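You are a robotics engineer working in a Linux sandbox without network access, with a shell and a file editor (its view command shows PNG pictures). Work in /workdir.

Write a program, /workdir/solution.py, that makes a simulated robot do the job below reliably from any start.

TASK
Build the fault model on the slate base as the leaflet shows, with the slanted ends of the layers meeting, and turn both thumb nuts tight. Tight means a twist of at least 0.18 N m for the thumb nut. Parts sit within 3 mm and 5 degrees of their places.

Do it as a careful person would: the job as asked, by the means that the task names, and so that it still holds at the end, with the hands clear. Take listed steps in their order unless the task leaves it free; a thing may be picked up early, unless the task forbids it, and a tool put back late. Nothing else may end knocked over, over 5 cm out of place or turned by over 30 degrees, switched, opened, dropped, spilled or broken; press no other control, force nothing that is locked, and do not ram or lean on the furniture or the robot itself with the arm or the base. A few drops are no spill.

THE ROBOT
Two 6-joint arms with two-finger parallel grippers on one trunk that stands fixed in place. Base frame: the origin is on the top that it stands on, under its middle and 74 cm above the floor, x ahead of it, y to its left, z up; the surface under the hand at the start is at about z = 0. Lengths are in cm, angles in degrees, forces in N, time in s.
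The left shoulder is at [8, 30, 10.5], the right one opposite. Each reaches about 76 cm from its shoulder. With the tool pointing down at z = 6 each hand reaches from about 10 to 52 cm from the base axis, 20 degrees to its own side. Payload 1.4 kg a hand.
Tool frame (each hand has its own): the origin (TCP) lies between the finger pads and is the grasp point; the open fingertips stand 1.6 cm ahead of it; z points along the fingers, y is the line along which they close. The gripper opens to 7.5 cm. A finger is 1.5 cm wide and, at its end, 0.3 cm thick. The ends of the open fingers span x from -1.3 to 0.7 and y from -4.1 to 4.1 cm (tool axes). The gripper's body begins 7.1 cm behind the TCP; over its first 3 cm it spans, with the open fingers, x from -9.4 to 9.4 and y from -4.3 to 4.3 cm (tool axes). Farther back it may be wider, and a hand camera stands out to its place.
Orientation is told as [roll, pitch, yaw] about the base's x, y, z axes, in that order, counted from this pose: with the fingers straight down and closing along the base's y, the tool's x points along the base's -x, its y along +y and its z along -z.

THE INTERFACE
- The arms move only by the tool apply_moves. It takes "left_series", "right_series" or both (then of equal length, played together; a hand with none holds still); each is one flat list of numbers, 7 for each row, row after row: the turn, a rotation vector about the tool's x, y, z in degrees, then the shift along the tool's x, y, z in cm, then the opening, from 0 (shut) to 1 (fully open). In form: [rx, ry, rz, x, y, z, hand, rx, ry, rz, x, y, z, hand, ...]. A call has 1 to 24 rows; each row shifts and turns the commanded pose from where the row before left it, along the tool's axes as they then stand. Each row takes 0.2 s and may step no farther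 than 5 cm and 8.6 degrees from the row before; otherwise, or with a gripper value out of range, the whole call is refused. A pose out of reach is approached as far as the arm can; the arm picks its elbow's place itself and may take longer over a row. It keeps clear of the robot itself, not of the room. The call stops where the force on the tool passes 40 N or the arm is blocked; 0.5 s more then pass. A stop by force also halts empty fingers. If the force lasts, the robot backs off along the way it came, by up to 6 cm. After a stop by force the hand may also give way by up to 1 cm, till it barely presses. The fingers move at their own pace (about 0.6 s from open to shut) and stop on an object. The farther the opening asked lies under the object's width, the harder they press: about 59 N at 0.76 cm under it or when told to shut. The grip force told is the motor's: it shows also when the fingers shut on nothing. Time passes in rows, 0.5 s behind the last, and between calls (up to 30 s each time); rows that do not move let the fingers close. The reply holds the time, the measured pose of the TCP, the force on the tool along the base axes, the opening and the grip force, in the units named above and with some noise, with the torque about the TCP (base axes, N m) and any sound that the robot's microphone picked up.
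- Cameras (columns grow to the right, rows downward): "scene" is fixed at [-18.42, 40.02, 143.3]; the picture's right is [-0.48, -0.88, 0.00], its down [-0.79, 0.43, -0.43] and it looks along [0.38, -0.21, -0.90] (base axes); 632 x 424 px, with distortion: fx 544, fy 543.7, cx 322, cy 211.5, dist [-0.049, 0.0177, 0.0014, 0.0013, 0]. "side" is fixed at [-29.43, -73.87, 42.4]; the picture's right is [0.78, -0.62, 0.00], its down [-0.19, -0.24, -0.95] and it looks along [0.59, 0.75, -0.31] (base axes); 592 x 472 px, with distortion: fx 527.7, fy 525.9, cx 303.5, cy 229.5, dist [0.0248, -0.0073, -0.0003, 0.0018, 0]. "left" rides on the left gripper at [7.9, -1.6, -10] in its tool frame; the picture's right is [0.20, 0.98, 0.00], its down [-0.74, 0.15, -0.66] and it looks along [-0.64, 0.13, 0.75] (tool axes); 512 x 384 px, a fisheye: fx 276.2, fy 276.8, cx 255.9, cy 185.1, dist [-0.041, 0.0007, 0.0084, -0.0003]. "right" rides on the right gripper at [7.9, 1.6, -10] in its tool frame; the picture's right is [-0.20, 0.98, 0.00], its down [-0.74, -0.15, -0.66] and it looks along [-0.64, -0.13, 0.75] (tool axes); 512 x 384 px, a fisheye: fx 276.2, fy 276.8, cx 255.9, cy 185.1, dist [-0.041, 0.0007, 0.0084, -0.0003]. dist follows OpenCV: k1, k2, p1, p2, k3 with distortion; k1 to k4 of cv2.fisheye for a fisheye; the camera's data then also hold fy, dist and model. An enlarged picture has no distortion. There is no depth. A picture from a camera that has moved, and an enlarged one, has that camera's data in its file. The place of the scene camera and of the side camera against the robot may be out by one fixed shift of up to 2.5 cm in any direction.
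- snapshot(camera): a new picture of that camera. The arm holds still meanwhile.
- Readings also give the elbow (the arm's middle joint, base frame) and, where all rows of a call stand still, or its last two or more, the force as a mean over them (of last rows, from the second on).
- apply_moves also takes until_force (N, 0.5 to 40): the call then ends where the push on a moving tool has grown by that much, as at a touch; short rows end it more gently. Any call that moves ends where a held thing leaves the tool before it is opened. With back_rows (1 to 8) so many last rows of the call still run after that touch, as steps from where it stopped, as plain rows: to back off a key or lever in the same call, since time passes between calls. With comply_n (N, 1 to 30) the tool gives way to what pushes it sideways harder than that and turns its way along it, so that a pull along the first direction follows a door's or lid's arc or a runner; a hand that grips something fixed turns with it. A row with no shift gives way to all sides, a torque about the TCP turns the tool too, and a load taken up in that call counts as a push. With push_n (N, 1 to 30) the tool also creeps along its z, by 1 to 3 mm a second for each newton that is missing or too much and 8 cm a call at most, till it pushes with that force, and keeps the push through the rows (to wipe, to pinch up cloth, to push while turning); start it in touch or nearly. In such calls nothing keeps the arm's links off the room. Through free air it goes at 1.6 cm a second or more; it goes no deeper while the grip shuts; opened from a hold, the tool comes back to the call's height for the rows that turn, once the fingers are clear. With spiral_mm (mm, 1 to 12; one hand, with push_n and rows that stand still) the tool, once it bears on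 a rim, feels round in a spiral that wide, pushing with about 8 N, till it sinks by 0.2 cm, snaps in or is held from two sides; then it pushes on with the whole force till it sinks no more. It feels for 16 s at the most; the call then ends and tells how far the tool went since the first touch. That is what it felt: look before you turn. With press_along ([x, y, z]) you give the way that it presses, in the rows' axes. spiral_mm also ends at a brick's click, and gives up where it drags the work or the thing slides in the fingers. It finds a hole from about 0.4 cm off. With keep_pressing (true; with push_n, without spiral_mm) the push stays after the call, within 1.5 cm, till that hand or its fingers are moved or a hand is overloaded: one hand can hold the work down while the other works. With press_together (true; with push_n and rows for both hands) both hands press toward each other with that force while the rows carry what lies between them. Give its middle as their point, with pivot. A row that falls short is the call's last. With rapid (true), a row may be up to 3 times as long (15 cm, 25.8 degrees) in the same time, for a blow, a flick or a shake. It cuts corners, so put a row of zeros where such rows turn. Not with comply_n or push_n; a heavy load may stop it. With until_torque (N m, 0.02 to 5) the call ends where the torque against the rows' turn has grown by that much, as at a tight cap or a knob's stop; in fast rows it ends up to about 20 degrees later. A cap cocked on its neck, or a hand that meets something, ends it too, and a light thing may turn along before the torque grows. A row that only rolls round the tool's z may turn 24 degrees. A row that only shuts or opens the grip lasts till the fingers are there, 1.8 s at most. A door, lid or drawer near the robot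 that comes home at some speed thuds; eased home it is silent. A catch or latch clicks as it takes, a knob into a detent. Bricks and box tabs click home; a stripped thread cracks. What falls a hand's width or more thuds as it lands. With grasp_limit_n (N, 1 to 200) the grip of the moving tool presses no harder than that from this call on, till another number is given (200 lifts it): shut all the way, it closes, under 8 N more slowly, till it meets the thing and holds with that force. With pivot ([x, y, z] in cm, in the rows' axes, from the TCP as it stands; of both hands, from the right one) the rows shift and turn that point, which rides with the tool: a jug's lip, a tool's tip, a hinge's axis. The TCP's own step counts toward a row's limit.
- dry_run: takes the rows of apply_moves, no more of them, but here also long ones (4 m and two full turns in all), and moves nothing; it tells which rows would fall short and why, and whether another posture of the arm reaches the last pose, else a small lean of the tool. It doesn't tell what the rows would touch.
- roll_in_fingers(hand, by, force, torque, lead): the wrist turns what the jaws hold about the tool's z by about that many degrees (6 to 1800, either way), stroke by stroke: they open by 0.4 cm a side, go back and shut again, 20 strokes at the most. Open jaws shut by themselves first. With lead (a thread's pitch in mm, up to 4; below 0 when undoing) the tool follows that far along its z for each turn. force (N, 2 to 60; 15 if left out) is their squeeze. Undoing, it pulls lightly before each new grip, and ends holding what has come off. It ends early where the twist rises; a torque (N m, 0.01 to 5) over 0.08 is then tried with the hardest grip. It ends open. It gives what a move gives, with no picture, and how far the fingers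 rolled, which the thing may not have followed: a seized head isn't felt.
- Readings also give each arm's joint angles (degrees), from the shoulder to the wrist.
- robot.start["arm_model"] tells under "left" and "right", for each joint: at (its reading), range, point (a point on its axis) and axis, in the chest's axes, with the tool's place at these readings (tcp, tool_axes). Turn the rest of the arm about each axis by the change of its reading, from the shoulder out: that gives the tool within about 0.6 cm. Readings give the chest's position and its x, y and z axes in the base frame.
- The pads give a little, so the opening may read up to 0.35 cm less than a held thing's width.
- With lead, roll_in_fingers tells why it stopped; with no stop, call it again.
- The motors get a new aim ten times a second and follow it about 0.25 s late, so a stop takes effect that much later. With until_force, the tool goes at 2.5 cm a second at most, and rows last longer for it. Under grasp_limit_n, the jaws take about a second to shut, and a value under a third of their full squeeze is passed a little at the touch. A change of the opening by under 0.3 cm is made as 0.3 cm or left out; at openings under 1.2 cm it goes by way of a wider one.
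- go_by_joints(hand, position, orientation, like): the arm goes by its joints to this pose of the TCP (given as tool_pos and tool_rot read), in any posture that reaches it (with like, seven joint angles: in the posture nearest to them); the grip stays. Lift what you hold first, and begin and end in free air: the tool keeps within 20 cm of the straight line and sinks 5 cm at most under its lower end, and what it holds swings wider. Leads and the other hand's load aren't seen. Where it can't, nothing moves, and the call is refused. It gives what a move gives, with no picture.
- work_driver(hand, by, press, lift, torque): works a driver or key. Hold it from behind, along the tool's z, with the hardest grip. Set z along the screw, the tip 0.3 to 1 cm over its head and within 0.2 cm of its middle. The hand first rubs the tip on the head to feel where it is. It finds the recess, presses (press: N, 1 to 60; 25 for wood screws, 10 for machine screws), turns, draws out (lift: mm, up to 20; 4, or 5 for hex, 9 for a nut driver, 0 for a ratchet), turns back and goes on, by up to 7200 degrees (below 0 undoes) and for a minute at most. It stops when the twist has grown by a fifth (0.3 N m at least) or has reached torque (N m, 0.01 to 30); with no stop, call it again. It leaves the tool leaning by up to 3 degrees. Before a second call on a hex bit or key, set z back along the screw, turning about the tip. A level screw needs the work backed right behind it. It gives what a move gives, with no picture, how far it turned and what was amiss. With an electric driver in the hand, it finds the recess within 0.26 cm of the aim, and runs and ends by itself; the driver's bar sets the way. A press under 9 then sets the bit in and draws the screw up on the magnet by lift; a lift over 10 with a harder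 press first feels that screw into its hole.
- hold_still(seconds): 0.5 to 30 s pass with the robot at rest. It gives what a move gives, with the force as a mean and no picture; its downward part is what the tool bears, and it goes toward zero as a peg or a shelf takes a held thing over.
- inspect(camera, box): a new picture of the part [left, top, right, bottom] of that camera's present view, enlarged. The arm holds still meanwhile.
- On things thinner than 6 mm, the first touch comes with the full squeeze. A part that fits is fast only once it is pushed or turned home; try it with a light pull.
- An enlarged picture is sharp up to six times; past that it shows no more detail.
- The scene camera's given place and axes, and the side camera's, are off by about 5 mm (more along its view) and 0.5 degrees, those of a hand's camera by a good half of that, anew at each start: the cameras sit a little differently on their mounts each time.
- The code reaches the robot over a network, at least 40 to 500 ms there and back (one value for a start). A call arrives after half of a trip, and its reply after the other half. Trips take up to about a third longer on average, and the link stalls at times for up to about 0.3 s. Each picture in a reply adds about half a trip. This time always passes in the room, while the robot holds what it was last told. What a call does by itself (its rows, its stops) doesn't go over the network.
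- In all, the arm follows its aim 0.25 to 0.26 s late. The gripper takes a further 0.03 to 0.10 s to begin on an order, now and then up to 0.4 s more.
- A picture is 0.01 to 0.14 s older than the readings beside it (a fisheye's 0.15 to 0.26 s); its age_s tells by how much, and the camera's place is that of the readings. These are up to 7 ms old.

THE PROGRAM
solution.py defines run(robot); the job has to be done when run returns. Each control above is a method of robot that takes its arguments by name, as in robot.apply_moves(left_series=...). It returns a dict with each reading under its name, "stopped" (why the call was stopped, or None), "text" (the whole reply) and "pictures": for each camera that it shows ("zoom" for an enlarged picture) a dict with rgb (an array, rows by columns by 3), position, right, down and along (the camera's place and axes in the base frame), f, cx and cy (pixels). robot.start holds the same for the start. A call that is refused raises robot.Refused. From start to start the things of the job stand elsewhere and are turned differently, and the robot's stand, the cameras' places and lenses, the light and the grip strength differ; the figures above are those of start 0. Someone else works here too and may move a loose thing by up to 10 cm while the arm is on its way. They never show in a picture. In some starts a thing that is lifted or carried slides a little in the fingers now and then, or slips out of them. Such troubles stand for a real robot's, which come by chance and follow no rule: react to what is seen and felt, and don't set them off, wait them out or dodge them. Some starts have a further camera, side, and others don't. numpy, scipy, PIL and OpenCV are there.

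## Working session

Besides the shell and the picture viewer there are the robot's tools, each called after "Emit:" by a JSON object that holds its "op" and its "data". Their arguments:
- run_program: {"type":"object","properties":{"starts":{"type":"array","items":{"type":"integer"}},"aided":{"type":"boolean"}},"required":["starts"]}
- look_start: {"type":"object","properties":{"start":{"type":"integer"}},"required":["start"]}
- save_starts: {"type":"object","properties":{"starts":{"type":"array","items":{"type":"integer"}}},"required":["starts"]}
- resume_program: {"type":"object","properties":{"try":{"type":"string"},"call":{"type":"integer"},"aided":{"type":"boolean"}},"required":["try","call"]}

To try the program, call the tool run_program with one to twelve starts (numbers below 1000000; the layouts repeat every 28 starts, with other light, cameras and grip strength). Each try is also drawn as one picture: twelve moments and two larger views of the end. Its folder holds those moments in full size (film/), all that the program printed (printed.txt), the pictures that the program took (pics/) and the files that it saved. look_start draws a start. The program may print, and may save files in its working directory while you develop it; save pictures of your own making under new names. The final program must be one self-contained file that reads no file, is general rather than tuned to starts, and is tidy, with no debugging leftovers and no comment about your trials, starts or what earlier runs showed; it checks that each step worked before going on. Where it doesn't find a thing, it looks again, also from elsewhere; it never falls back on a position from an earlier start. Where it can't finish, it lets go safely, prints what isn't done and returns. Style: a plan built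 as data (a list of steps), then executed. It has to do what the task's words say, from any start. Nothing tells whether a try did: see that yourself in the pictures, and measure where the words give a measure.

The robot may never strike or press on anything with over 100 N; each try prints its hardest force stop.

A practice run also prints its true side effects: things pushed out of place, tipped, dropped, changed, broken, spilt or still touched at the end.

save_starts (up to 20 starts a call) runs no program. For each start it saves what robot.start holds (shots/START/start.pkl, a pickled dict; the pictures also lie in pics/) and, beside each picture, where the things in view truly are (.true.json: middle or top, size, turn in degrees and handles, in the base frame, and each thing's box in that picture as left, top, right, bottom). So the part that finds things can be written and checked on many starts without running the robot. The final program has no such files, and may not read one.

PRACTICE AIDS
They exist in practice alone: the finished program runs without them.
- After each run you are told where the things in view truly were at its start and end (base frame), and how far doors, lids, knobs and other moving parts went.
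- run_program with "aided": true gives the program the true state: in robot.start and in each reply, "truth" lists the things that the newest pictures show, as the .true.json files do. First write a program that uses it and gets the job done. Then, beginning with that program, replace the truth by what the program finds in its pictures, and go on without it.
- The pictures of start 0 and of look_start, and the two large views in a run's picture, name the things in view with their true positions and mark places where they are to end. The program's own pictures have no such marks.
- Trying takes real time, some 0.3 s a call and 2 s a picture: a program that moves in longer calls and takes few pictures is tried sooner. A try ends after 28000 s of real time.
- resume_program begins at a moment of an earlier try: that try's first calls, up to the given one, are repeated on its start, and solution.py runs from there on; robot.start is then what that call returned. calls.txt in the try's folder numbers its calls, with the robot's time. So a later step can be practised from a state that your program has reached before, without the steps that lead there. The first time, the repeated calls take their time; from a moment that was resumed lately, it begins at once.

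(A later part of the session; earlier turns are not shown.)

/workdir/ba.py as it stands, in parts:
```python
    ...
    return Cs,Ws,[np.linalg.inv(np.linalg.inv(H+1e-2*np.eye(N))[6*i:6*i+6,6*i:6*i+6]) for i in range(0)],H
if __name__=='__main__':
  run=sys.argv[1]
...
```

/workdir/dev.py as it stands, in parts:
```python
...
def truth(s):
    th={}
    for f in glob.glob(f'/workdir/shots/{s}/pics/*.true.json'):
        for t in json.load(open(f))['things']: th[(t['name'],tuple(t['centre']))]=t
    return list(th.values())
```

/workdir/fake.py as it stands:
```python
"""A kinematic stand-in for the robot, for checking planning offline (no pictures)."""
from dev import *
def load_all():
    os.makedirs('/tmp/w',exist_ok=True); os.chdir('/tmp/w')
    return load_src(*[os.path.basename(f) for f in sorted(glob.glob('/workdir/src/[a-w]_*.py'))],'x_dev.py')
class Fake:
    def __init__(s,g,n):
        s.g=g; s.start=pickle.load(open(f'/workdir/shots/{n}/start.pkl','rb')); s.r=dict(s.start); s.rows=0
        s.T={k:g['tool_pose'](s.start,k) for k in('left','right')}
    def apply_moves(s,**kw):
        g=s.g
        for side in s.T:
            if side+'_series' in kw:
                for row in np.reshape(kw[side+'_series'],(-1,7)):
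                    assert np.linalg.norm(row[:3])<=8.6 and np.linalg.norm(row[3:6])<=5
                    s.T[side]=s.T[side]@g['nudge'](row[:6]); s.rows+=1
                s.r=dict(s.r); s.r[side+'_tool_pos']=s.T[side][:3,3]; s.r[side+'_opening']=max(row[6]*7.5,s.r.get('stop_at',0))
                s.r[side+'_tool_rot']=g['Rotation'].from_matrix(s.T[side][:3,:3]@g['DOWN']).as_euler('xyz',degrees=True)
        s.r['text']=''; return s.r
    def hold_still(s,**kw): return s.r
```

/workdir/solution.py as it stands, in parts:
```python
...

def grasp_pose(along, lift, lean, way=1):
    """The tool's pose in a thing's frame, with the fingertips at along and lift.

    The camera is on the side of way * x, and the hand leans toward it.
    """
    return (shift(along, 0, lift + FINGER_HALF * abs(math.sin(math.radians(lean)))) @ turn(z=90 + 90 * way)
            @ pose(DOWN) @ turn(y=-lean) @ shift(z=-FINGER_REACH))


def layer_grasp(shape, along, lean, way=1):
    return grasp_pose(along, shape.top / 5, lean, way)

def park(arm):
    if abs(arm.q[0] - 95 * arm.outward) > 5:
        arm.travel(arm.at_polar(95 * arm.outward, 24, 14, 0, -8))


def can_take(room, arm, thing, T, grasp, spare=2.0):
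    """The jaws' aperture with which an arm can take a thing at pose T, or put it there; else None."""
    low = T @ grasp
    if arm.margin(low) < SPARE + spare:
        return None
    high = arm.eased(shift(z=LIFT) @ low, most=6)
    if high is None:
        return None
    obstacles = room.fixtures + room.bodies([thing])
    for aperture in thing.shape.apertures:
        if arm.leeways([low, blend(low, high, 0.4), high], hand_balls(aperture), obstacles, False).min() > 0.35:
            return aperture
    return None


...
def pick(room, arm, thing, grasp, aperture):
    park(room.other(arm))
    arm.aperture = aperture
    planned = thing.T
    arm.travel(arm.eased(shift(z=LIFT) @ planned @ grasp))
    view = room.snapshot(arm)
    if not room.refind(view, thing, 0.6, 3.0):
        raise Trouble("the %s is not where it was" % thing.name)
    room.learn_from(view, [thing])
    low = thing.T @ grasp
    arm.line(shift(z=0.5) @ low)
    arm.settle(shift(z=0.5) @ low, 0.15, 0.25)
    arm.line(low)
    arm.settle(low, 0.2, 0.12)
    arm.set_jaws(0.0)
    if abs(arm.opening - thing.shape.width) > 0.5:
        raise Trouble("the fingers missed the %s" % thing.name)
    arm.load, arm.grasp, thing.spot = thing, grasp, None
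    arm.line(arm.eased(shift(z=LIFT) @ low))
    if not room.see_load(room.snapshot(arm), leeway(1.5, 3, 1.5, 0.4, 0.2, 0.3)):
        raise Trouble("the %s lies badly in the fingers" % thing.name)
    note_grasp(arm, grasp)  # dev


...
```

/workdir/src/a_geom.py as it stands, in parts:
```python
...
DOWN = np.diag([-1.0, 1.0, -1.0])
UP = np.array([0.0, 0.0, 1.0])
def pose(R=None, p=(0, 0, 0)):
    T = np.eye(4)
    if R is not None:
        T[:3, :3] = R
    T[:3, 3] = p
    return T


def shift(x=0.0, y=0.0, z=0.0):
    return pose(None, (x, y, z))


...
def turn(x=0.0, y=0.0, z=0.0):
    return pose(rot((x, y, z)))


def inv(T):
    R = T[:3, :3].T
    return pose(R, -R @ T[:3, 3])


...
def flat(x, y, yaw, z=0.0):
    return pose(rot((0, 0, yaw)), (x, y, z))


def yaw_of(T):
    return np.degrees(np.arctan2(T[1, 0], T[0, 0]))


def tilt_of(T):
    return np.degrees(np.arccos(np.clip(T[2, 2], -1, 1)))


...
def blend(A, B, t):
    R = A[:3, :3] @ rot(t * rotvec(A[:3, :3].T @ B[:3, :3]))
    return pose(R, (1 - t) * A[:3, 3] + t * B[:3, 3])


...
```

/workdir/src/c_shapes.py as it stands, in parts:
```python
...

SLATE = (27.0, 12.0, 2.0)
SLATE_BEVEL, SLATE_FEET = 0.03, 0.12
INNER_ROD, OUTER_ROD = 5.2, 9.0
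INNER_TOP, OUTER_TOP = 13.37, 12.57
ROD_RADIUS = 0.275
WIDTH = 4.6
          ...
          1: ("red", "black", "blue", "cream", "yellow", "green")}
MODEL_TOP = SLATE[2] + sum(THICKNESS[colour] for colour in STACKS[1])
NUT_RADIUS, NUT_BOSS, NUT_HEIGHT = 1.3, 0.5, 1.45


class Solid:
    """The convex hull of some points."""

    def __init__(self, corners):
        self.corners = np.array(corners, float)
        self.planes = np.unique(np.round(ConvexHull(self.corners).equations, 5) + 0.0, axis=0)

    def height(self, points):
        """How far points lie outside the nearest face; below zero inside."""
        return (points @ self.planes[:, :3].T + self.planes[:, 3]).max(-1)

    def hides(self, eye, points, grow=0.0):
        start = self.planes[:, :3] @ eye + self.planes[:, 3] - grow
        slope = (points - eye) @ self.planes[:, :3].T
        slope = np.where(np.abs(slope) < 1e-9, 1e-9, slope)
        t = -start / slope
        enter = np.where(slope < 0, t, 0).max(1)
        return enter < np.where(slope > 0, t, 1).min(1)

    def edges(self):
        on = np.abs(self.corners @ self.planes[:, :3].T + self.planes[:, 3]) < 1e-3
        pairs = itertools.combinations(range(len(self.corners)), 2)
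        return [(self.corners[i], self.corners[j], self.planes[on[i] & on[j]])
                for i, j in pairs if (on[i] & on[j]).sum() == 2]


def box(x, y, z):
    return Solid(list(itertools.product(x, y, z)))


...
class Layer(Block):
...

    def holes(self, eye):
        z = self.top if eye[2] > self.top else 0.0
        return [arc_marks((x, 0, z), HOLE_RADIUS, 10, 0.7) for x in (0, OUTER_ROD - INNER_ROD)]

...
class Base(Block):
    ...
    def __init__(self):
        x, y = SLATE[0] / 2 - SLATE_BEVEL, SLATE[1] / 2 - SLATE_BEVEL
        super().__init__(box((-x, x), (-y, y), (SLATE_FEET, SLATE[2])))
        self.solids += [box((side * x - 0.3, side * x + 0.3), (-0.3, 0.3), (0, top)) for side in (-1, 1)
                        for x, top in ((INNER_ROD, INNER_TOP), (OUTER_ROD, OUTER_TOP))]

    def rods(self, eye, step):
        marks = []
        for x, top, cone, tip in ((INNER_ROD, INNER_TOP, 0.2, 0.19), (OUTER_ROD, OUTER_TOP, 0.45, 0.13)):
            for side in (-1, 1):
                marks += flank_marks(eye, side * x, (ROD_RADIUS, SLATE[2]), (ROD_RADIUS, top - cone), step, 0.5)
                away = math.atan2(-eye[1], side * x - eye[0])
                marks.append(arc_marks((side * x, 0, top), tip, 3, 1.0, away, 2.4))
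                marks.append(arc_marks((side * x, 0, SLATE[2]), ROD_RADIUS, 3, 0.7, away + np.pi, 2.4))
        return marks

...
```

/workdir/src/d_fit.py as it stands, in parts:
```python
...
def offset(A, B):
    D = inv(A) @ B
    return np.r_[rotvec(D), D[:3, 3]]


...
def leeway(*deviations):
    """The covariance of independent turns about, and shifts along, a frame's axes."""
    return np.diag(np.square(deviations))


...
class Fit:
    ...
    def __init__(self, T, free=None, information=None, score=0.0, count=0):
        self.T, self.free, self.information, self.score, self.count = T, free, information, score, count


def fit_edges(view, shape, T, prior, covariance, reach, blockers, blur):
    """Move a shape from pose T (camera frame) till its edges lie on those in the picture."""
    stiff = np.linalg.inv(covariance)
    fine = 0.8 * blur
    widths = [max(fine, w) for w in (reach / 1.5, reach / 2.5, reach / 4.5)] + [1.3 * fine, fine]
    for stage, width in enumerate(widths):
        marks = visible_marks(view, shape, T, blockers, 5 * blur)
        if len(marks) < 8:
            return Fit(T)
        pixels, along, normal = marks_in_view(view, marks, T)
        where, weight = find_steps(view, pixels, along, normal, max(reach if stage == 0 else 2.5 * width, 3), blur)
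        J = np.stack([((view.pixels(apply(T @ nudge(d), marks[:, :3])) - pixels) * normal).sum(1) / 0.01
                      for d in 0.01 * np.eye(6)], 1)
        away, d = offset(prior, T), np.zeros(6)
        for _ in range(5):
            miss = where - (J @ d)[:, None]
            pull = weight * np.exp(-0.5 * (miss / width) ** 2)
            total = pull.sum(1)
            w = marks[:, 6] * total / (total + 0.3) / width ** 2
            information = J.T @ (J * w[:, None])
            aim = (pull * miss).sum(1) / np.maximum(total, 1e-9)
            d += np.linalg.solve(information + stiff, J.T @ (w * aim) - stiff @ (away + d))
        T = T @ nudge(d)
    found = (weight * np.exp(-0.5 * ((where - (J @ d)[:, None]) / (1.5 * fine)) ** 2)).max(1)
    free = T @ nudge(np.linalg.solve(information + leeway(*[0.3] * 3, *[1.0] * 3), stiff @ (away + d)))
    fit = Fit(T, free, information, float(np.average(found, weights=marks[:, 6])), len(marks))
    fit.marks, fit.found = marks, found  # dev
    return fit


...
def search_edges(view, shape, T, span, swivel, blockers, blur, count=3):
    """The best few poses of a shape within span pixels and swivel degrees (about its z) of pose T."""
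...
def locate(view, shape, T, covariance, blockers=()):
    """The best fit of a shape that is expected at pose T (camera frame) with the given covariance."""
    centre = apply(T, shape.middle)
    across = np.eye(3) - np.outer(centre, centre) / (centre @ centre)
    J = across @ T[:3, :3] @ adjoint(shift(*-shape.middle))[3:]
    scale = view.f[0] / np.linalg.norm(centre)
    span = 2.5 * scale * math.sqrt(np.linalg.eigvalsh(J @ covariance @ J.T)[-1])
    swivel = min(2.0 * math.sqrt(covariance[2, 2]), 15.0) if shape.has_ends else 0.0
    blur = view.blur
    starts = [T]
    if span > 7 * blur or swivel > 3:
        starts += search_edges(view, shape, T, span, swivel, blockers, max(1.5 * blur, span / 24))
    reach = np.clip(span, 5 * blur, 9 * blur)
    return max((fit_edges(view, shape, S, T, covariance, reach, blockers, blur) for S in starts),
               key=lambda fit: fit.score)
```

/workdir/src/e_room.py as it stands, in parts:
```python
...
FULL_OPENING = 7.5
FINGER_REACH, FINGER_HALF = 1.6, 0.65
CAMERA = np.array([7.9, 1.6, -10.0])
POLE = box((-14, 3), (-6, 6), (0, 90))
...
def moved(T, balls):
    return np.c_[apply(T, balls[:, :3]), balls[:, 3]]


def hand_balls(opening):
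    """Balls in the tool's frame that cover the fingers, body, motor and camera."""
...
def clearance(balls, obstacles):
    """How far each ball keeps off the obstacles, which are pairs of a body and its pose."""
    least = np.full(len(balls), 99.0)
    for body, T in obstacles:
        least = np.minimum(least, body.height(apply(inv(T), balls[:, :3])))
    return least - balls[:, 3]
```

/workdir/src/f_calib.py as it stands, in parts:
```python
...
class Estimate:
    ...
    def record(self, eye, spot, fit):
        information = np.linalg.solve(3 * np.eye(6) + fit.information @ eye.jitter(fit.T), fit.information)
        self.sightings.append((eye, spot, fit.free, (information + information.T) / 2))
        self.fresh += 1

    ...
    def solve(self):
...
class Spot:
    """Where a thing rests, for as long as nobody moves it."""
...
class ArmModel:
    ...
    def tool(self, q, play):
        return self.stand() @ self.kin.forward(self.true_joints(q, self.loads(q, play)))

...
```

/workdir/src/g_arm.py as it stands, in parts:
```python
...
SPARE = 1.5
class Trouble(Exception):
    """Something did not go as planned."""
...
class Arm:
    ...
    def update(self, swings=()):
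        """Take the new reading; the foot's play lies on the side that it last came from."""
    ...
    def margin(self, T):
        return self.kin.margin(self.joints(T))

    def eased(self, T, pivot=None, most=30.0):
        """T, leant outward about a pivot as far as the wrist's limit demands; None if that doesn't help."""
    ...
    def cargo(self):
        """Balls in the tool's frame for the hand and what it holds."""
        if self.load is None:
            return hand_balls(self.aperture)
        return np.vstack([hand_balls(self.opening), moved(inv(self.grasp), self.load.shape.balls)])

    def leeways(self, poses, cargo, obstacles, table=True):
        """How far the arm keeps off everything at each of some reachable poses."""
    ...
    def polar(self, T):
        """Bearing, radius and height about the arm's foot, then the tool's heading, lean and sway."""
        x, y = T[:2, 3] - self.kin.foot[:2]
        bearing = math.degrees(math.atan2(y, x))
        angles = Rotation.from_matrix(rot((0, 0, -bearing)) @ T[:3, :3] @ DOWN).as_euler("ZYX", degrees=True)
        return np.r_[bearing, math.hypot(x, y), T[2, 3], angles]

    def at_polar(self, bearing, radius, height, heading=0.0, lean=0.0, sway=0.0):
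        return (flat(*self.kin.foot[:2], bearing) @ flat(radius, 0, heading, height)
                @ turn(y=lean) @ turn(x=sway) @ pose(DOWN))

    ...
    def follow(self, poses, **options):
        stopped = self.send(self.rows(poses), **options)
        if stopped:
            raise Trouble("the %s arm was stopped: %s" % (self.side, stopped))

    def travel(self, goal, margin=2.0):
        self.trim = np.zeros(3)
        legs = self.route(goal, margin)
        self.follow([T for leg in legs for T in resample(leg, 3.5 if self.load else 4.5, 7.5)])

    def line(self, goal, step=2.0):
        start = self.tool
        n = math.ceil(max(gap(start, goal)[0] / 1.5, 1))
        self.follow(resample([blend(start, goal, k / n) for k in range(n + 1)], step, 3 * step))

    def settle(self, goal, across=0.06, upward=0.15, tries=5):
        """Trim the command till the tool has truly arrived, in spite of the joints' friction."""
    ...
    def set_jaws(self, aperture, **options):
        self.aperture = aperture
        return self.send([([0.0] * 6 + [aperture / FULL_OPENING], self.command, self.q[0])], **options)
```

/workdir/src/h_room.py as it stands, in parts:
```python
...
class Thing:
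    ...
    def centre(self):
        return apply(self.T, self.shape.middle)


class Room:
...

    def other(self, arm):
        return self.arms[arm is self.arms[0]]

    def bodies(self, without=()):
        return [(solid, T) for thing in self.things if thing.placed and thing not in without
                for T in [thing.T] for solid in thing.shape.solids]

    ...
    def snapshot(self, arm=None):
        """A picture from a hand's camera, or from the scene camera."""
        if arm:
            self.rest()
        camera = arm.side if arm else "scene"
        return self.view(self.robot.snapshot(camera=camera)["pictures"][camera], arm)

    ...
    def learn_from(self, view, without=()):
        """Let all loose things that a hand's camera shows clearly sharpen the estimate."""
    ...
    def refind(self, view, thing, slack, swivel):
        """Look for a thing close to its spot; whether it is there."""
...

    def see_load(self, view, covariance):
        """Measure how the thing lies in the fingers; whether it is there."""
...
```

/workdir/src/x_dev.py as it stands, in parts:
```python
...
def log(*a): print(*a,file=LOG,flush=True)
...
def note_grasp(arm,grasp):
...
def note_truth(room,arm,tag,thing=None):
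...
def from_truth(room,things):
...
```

```bash
cd /workdir && python3 - <<'P'
s=open('src/c_shapes.py').read()
s=s.replace('''SLATE = (27.0, 12.0, 2.0)
SLATE_BEVEL, SLATE_FEET = 0.03, 0.12
''','''SLATE_TOP = 2.2
SLATE_OUTLINE = ((13.46, 5.945, 0.2), (13.435, 5.915, 2.15))
''')
s=s.replace("INNER_TOP, OUTER_TOP = 13.37, 12.57\nROD_RADIUS = 0.275","INNER_TOP, OUTER_TOP = 13.4, 12.6\nROD_RADIUS = 0.26")
s=s.replace('''        x, y = SLATE[0] / 2 - SLATE_BEVEL, SLATE[1] / 2 - SLATE_BEVEL
        super().__init__(box((-x, x), (-y, y), (SLATE_FEET, SLATE[2])))
''','''        super().__init__(Solid([(u * x, v * y, z) for x, y, z in SLATE_OUTLINE for u in (-1, 1) for v in (-1, 1)]))
''')
s=s.replace("SLATE[2]","SLATE_TOP")
s=s.replace("((INNER_ROD, INNER_TOP, 0.2, 0.19), (OUTER_ROD, OUTER_TOP, 0.45, 0.13))","((INNER_ROD, INNER_TOP - 0.08, 0.2, 0.19), (OUTER_ROD, OUTER_TOP - 0.03, 0.45, 0.13))")
s=s.replace("HOLE_RADIUS, 10, 0.7)","HOLE_RADIUS, 12, 1.5)")
open('src/c_shapes.py','w').write(s)

s=open('src/d_fit.py').read()
a=s.index("    starts = [T]\n")
s=s[:a]+'''    starts = [(T, 2.5 * blur), (T, np.clip(span, 5 * blur, 9 * blur))]
    if span > 7 * blur or swivel > 3:
        starts += [(S, 6 * blur) for S in search_edges(view, shape, T, span, swivel, blockers, max(1.5 * blur, span / 24))]
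    return max((fit_edges(view, shape, S, T, covariance, reach, blockers, blur) for S, reach in starts),
               key=lambda fit: fit.score)
'''
s=s.replace("max(reach if stage == 0 else 2.5 * width, 3)","max(reach if stage == 0 else 2.5 * width, 2.5)")
open('src/d_fit.py','w').write(s)
P
cat > src/j_skills.py <<'P'
# ---------------------------------------------------------------- taking and putting down

LIFT = 4.5
IN_FINGERS = leeway(1.5, 3, 1.5, 0.4, 0.2, 0.3)


def grasp_pose(along, lift, lean, way=1):
    """The tool's pose in a thing's frame, with the fingertips at along and lift.

    The camera is on the side of way * x, and the hand leans toward it.
    """
    return (shift(along, 0, lift + FINGER_HALF * abs(math.sin(math.radians(lean)))) @ turn(z=90 + 90 * way)
            @ pose(DOWN) @ turn(y=-lean) @ shift(z=-FINGER_REACH))


def park(arm):
    if abs(arm.q[0] - 95 * arm.outward) > 5:
        arm.travel(arm.at_polar(95 * arm.outward, 24, 14, 0, -8))


def can_take(room, arm, thing, T, grasp, spare=2.0):
    """The jaws' aperture with which an arm can take a thing at pose T, or put it there; else None."""
    low = T @ grasp
    if arm.margin(low) < SPARE + spare:
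        return None
    high = arm.eased(shift(z=LIFT) @ low, most=6)
    if high is None:
        return None
    obstacles = room.fixtures + room.bodies([thing])
    for aperture in thing.shape.apertures:
        if arm.leeways([low, blend(low, high, 0.4), high], hand_balls(aperture), obstacles, False).min() > 0.2 * spare:
            return aperture
    return None


def pick(room, arm, thing, grasp, aperture):
    park(room.other(arm))
    arm.aperture = aperture
    planned = thing.T
    arm.travel(arm.eased(shift(z=LIFT) @ planned @ grasp))
    view = room.snapshot(arm)
    if not room.refind(view, thing, 0.6, 3.0):
        raise Trouble("the %s is not where it was" % thing.name)
    room.learn_from(view, [thing])
    low = thing.T @ grasp
    arm.line(shift(z=0.5) @ low)
    arm.settle(shift(z=0.5) @ low, 0.2, 0.25)
    arm.line(low)
    arm.settle(low, 0.25, 0.13)
    arm.set_jaws(0.0)
    if abs(arm.opening - thing.shape.width) > 0.5:
        raise Trouble("the fingers missed the %s" % thing.name)
    arm.load, arm.grasp, thing.spot = thing, inv(thing.T) @ arm.tool, None
    arm.grasp = grasp @ shift(*(inv(grasp) @ arm.grasp)[:3, 3] * (1, 0, 1))
    arm.line(arm.eased(shift(z=LIFT) @ low))
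    if not room.see_load(room.snapshot(arm), IN_FINGERS):
        raise Trouble("the %s lies badly in the fingers" % thing.name)
    note_grasp(arm, grasp)  # dev


def put_down(room, arm, T, aperture):
    thing, low = arm.load, T @ arm.grasp
    arm.travel(arm.eased(shift(z=LIFT) @ low))
    arm.line(shift(z=0.5) @ low)
    arm.settle(shift(z=0.5) @ low, 0.3, 0.2)
    arm.line(shift(z=-0.1) @ low)
    arm.set_jaws(aperture)
    arm.load, thing.spot = None, Spot(room.estimate, T, 0.4, 2.0)
    arm.line(arm.eased(shift(z=LIFT) @ low))


def holds(room, thing, grasps, T):
    """The ways (arm, grasp, aperture) to hold a thing at pose T, in the order of the grasps."""
    for grasp in grasps:
        for arm in room.arms:
            aperture = can_take(room, arm, thing, T, grasp)
            if aperture:
                yield arm, grasp, aperture


def resting_places(room, thing):
    """Free poses on the table for a thing, those on its way to the base first."""
    start, goal = thing.centre, room.base.centre
    grid = np.array([(x, y, 0) for x in np.arange(12, 50, 3.0) for y in np.arange(-51, 52, 3.0)])
    grid = grid[room.table.height(grid) < -4]
    others = room.fixtures + room.bodies([thing])
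    space = clearance(np.c_[grid + UP, np.zeros(len(grid))], others)
    cost = np.linalg.norm(grid - start, axis=1) + np.linalg.norm(grid - goal, axis=1) - 5 * np.minimum(space, 8)
    for k in np.argsort(cost):
        for swivel in (0, 25, -25, 50, -50, 75, -75, 100, -100, 130, -130, 160, -160) if space[k] > 4 else ():
            T = flat(*grid[k, :2], yaw_of(thing.T) + swivel) @ shift(-thing.shape.middle[0])
            yield T, lambda: clearance(moved(T, thing.shape.balls), others).min() > 1.5


def bring(room, thing, arm, grasps):
    """Put a thing down where an arm can take it with one of some grasps, or at least nearer to that."""
    ways = list(itertools.islice(holds(room, thing, thing.shape.carrying_grasps(), thing.T), 12))
    if not ways:
        return rake(room, thing)

    def final(T):
        return any(can_take(room, arm, thing, T, grasp, 5.0) for grasp in grasps[:3])

    def halfway(T):
        return abs(T[1, 3]) < 12 and T[0, 3] < 35 and any(way[0] is arm for way in holds(room, thing, thing.shape.carrying_grasps()[:4], T))

    for suits in (final, halfway):
        for T, free in resting_places(room, thing):
            near = [way for way in ways if way[0].margin(T @ way[1]) > SPARE + 4]
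            if near and free() and suits(T):
                for carrier, grasp, _ in near:
                    aperture = can_take(room, carrier, thing, T, grasp, 4.0)
                    if aperture:
                        log("  bring", thing.name, carrier.side, suits.__name__, thing.centre, round(yaw_of(thing.T)), "->", T[:2, 3], round(yaw_of(T)))  # dev
                        pick(room, carrier, thing, grasp, can_take(room, carrier, thing, thing.T, grasp))
                        return put_down(room, carrier, T, aperture)
    raise Trouble("there is no place to put the %s down" % thing.name)


def rake(room, thing):
    raise Trouble("the %s is out of reach" % thing.name)


def fetch(room, thing, arm, grasps):
    """Get a thing into a hand with one of some grasps, putting it down in between where that is needed."""
    for _ in range(5):
        for grasp in grasps:
            aperture = can_take(room, arm, thing, thing.T, grasp)
            if aperture:
                return pick(room, arm, thing, grasp, aperture)
        bring(room, thing, arm, grasps)
    raise Trouble("the %s can't be taken the right way" % thing.name)
P
cat > src/k_layers.py <<'P'
# ---------------------------------------------------------------- putting a layer on its rods

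HOVER = INNER_TOP + 1.5
LET_GO = WIDTH + 1.6


def on_rods(arm, seat, grasp, height, most=14.0):
    """The tool's pose that holds a layer's underside at a height, right over a seat."""
    at = shift(z=height - seat[2, 3]) @ seat
    return arm.eased(at @ grasp, at[:3, 3], most)


def release_height(room, arm, layer, grasp):
    """How low a layer can be brought before the hand would touch a rod or the other block."""
    below = [thing for thing in room.layers if thing.base and thing.shape.side == layer.shape.side]
    obstacles = [entry for entry in room.bodies([layer] + below) if entry[0] is not room.base.shape.solid]
    for height in np.arange(layer.shape.floor + 0.1, INNER_TOP - 2, 0.4):
        T = on_rods(arm, room.base.T @ layer.shape.seat, grasp, height, 4)
        if T is not None and arm.leeways([T], hand_balls(LET_GO), obstacles).min() > 0.25:
            return height
    return None


def builder(room, layer):
    """The arm on the side of a layer's square end, with the grasps that let it go on the rods, best first."""
    shape, seat, found = layer.shape, room.base.T @ layer.shape.seat, []
    arm = room.arms[int(seat[1, 0] < 0)]
    for lean, along in itertools.product((30, 25, 35, 20, 40), (0.0, 1.0, 2.0, 3.0)):
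        grasp = grasp_pose(along, shape.top / 5, lean)
        hover, entry = on_rods(arm, seat, grasp, HOVER), on_rods(arm, seat, grasp, INNER_TOP)
        low = None if hover is None or entry is None else release_height(room, arm, layer, grasp)
        if low is not None:
            tilt = tilt_of(entry @ inv(grasp))
            cost = (low - shape.floor) + 0.6 * tilt + abs(lean - 30) / 10 + 0.2 * abs(along - shape.middle[0])
            found.append((cost, grasp))
    if not found:
        raise Trouble("no hand can bring the %s onto its rods" % layer.name)
    found.sort(key=lambda entry: entry[0])
    return arm, [grasp for cost, grasp in found if cost < found[0][0] + 1.2]


def aim_at_rods(room, arm):
    """Measure the load and the base in one picture; gives the base's pose as this arm now has it."""
    view = room.snapshot(arm)
    fit = room.fit(view, room.base, room.base.spot)
    if fit.count < 30 or fit.score < room.base.shape.clear:
        raise Trouble("the base is not where it was")
    room.estimate.record(view.eye, room.base.spot, fit)
    room.estimate.solve()
    if not room.see_load(view, IN_FINGERS):
        raise Trouble("the %s lies badly in the fingers" % arm.load.name)
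    note_base(room, view.T @ fit.T)  # dev
    return view.T @ fit.T


def feel_in(arm, at, depth):
    """Lower the load onto a rod, circling under a light push if it bears on the tip; whether it went on.

    at gives the tool's pose for a depth below the tip.
    """
    for radius in (0.0, 0.35, 0.6):
        turns = np.linspace(0, 1, 18 if radius else 1)
        size = radius * np.minimum(1, 2.5 * np.minimum(turns + 0.1, 1 - turns))
        if radius:
            arm.follow([shift(r * math.cos(15 * t), r * math.sin(15 * t)) @ at(depth) for r, t in zip(size, turns)])
        else:
            arm.line(at(depth), 0.3)
        lag = arm.tool[2, 3] - at(depth)[2, 3]
        log("   feel", depth, radius, arm.tool[:3, 3] - at(depth)[:3, 3], arm.room.reading[arm.side + "_force"])  # dev
        if lag < 0.42:
            return True
    return False


def thread_on(room, arm):
    layer = arm.load
    arm.travel(on_rods(arm, room.base.T @ layer.shape.seat, arm.grasp, HOVER), 1.5)
    for _ in range(3):
        seat = aim_at_rods(room, arm) @ layer.shape.seat
        note_truth(room, arm, "hover")  # dev

        def at(depth):
            return on_rods(arm, seat, arm.grasp, INNER_TOP - depth)

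        for height, across in ((0.8, 0.12), (0.35, 0.06)):
            arm.line(at(-height))
            arm.settle(at(-height), across, 0.18)
        note_truth(room, arm, "entry")  # dev
        if feel_in(arm, at, 0.8) and feel_in(arm, at, 1.8):
            break
        arm.line(at(INNER_TOP - HOVER), 1.0)
    else:
        raise Trouble("the %s doesn't go onto its rods" % layer.name)
    note_truth(room, arm, "in")  # dev
    deepest = INNER_TOP - release_height(room, arm, layer, arm.grasp)
    for stretch in np.array_split(np.linspace(1.8, deepest, 2 + int(deepest / 0.7))[1:], 1 + int(deepest / 3.5)):
        arm.follow([at(depth) for depth in stretch])
        miss = at(stretch[-1])[:3, 3] - arm.tool[:3, 3]
        log("   lag", miss, room.reading[arm.side + "_force"], "left", INNER_TOP - stretch[-1] - layer.shape.floor)  # dev
        if miss[2] < -1.0:
            arm.line(at(stretch[-1] + miss[2] + 0.3))
            break
    note_truth(room, arm, "low")  # dev
    arm.set_jaws(LET_GO)
    arm.load, layer.base, layer.seat = None, room.base, layer.shape.seat
    arm.line(arm.eased(shift(*seat[:3, 0] * 2.5 + 1.5 * UP) @ arm.tool @ shift(z=-2.5)))
    note_truth(room, arm, "released", layer)  # dev


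def build_layer(room, layer):
    arm, grasps = builder(room, layer)
    fetch(room, layer, arm, grasps)
    thread_on(room, arm)
P
python3 - <<'P'
s=open('/workdir/src/c_shapes.py').read()
s=s.replace('''    def holes(self, eye):''','''    def carrying_grasps(self):
        return [grasp_pose(self.middle[0] + way * along, self.top / 5, lean, way)
                for along in (0, 2, -2) for lean in (15, 0, 30, 45) for way in (1, -1)]

    def holes(self, eye):''')
s=s.replace('''class Solid:''','''def grasp_pose(along, lift, lean, way=1):
    """The tool's pose in a thing's frame, with the fingertips at along and lift.

    The camera is on the side of way * x, and the hand leans toward it.
    """
    return (shift(along, 0, lift + FINGER_HALF * abs(math.sin(math.radians(lean)))) @ turn(z=90 + 90 * way)
            @ pose(DOWN) @ turn(y=-lean) @ shift(z=-FINGER_REACH))


class Solid:''')
s=s.replace("NUT_RADIUS, NUT_BOSS, NUT_HEIGHT = 1.3, 0.5, 1.45\n","NUT_RADIUS, NUT_BOSS, NUT_HEIGHT = 1.3, 0.5, 1.45\nFINGER_REACH, FINGER_HALF = 1.6, 0.65\n")
open('/workdir/src/c_shapes.py','w').write(s)
s=open('/workdir/src/e_room.py').read().replace("FINGER_REACH, FINGER_HALF = 1.6, 0.65\n","")
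open('/workdir/src/e_room.py','w').write(s)
s=open('/workdir/src/j_skills.py').read()
a=s.index("def grasp_pose"); b=s.index("def park")
open('/workdir/src/j_skills.py','w').write(s[:a]+s[b:])
s=open('/workdir/src/h_room.py').read()
s=s.replace('''    def other(self, arm):''','''    def mark_table(self):
        """What lies between the things and the robot's feet is table."""
        points = [thing.centre for thing in self.things if thing.placed] + [arm.kin.foot for arm in self.arms]
        self.table = Solid([(x, y, z) for x, y, _ in points for z in (-50, 50)])

    def other(self, arm):''')
open('/workdir/src/h_room.py','w').write(s)
s=open('/workdir/src/x_dev.py').read()
s+='''def note_base(room,T): log('   base local',offset(room.base.T,T))
'''
open('/workdir/src/x_dev.py','w').write(s)
P
cat > plan_test.py <<'P'
import sys,time; sys.path.insert(0,'/workdir')
from fake import *
g=load_all(); globals().update(g)
def patch(room):
    room.snapshot=lambda arm=None:None
    room.refind=lambda *a:True; room.learn_from=lambda *a:None; room.see_load=lambda *a:True
    g['aim_at_rods']=lambda room,arm:room.base.T
    op=g['_pick']=g.get('_pick',g['pick'])
    def pk(room,arm,thing,*a):
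        room.robot.r['stop_at']=thing.shape.width; room.picks+=1; op(room,arm,thing,*a)
    g['pick']=pk; room.picks=0
if __name__=='__main__':
  for n in [int(a) for a in sys.argv[1:]] or range(28):
    room=Room(Fake(g,n)); from_truth(room,truth(n)); t0=time.time(); patch(room); room.mark_table()
    for arm in room.arms: park(arm)
    log('=== start',n); msg=[]
    for l in room.layers:
        if not l.spot: l.base,l.seat=room.base,l.shape.seat; msg.append('missing'); continue
        try: build_layer(room,l)
        except Exception as e:
            msg.append(str(e)+(str(l.centre) if l.spot else '')); log(traceback.format_exc()); l.spot=None; l.base,l.seat=room.base,l.shape.seat
            for a in room.arms: a.load=None
    print(n,room.picks,round(time.time()-t0,1),room.robot.rows,msg,flush=True)
P
python3 plan_test.py; grep -c halfway /tmp/w/log.txt
```

```text
0 17 12.8 1283 ['the left green layer is out of reach[ 56.9  -27.1    0.65]']
1 18 11.3 1247 ['the left red layer is out of reach[ 18.9 -28.4   0.8]', 'the right blue layer is out of reach[ 53.6 -50.2   0.8]', 'the right arm has no free way[52.2 11.8  1. ]']
2 21 27.1 1431 ['the left arm has no free way[ 4.5 12.2  1. ]', 'the right arm has no free way[30.    6.    0.65]']
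3 17 19.0 1237 ['the left arm has no free way[ 42.8 -13.5   0.8]', 'the left arm has no free way[ 36.  -15.    1.2]', 'the left arm has no free way']
4 21 18.0 1608 []
5 11 11.3 745 ['the left arm has no free way[18.   9.   0.8]', 'no hand can bring the right red layer onto its rods[ 44.2 -17.3   0.8]', 'no hand can bring the right black layer onto its rods[55.4  56.6   0.65]', 'no hand can bring the right blue layer onto its rods[ 12.4 -10.1   0.8]', 'no hand can bring the right cream layer onto its rods[16.6 23.8  1. ]', 'no hand can bring the right yellow layer onto its rods[45.9 -3.9  1.2]', 'no hand can bring the right green layer onto its rods[53.2  33.3   0.65]']
6 16 18.8 1136 ['the left arm has no free way[51.9  44.6   0.65]', 'the left green layer is out of reach[ 15.2  -22.5    0.65]', 'the right arm has no free way[21.   30.    0.65]']
7 21 22.6 1723 []
0Traceback (most recent call last):
  File "/workdir/plan_test.py", line 15, in <module>
    for arm in room.arms: park(arm)
                          ~~~~^^^^^
  File "j_skills.py", line 9, in park
  File "g_arm.py", line 203, in travel
  File "g_arm.py", line 159, in route
Trouble: the left arm has no free way
```

```bash
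cd /workdir && cat > /tmp/t.py <<'P'
import sys,time; sys.path.insert(0,'/workdir')
from fake import *
g=load_all(); globals().update(g)
for n in range(28):
    room=Room(Fake(g,n)); from_truth(room,truth(n)); room.mark_table()
    s=f'{n} base {room.base.T[:2,3]} {yaw_of(room.base.T):.0f} '
    for a in room.arms:
        s+=f' | {a.polar(a.tool)[:3]} m={a.margin(a.tool):.0f} lee={a.leeways([a.tool],a.cargo(),room.obstacles(a))[0]:.1f}'
    print(s)
    for l in room.layers:
        if l.spot and not list(itertools.islice(holds(room,l,l.shape.carrying_grasps(),l.T),1)):
            a=min(room.arms,key=lambda a:np.linalg.norm(a.kin.foot-l.centre)); p=a.polar(l.T@shift(*l.shape.middle)@pose(DOWN))
            print('     ',l.name,l.centre[:2],'r',p[1].round(1),'heading',p[3].round(),'best margin',max(a.margin(l.T@G) for G in l.shape.carrying_grasps()).round(1))
P
python3 /tmp/t.py; grep -B12 'no free way' /tmp/w/log.txt | grep 'File.*in \|free way\|===' | awk '{print $NF}' | tr '\n' ' '
```

```text
0 base [40.8  9. ] 100  | [-0.66 33.63 11.57] m=8 lee=4.6 | [ 0.59 33.18 12.14] m=5 lee=8.1
      left green layer [ 56.9 -27.1] r 51.0 heading -84.0 best margin 3.6
1 base [ 39.1 -17.5] -90  | [-0.64 33.68 12.18] m=6 lee=9.3 | [ 0.8  24.31 12.35] m=12 lee=3.1
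      left red layer [ 18.9 -28.4] r 13.0 heading 9.0 best margin 34.7Traceback (most recent call last):
  File "/tmp/t.py", line 13, in <module>
    print('     ',l.name,l.centre[:2],'r',p[1].round(1),'heading',p[3].round(),'best margin',max(a.margin(l.T@G) for G in l.shape.carrying_grasps()).round(1))
                                                                                             ^^^^^^^^^^^^^^^^^^^^^^^^^^^^^^^^^^^^^^^^^^^^^^^^^^^^^^^^^^^^^
AttributeError: 'float' object has no attribute 'round'
```

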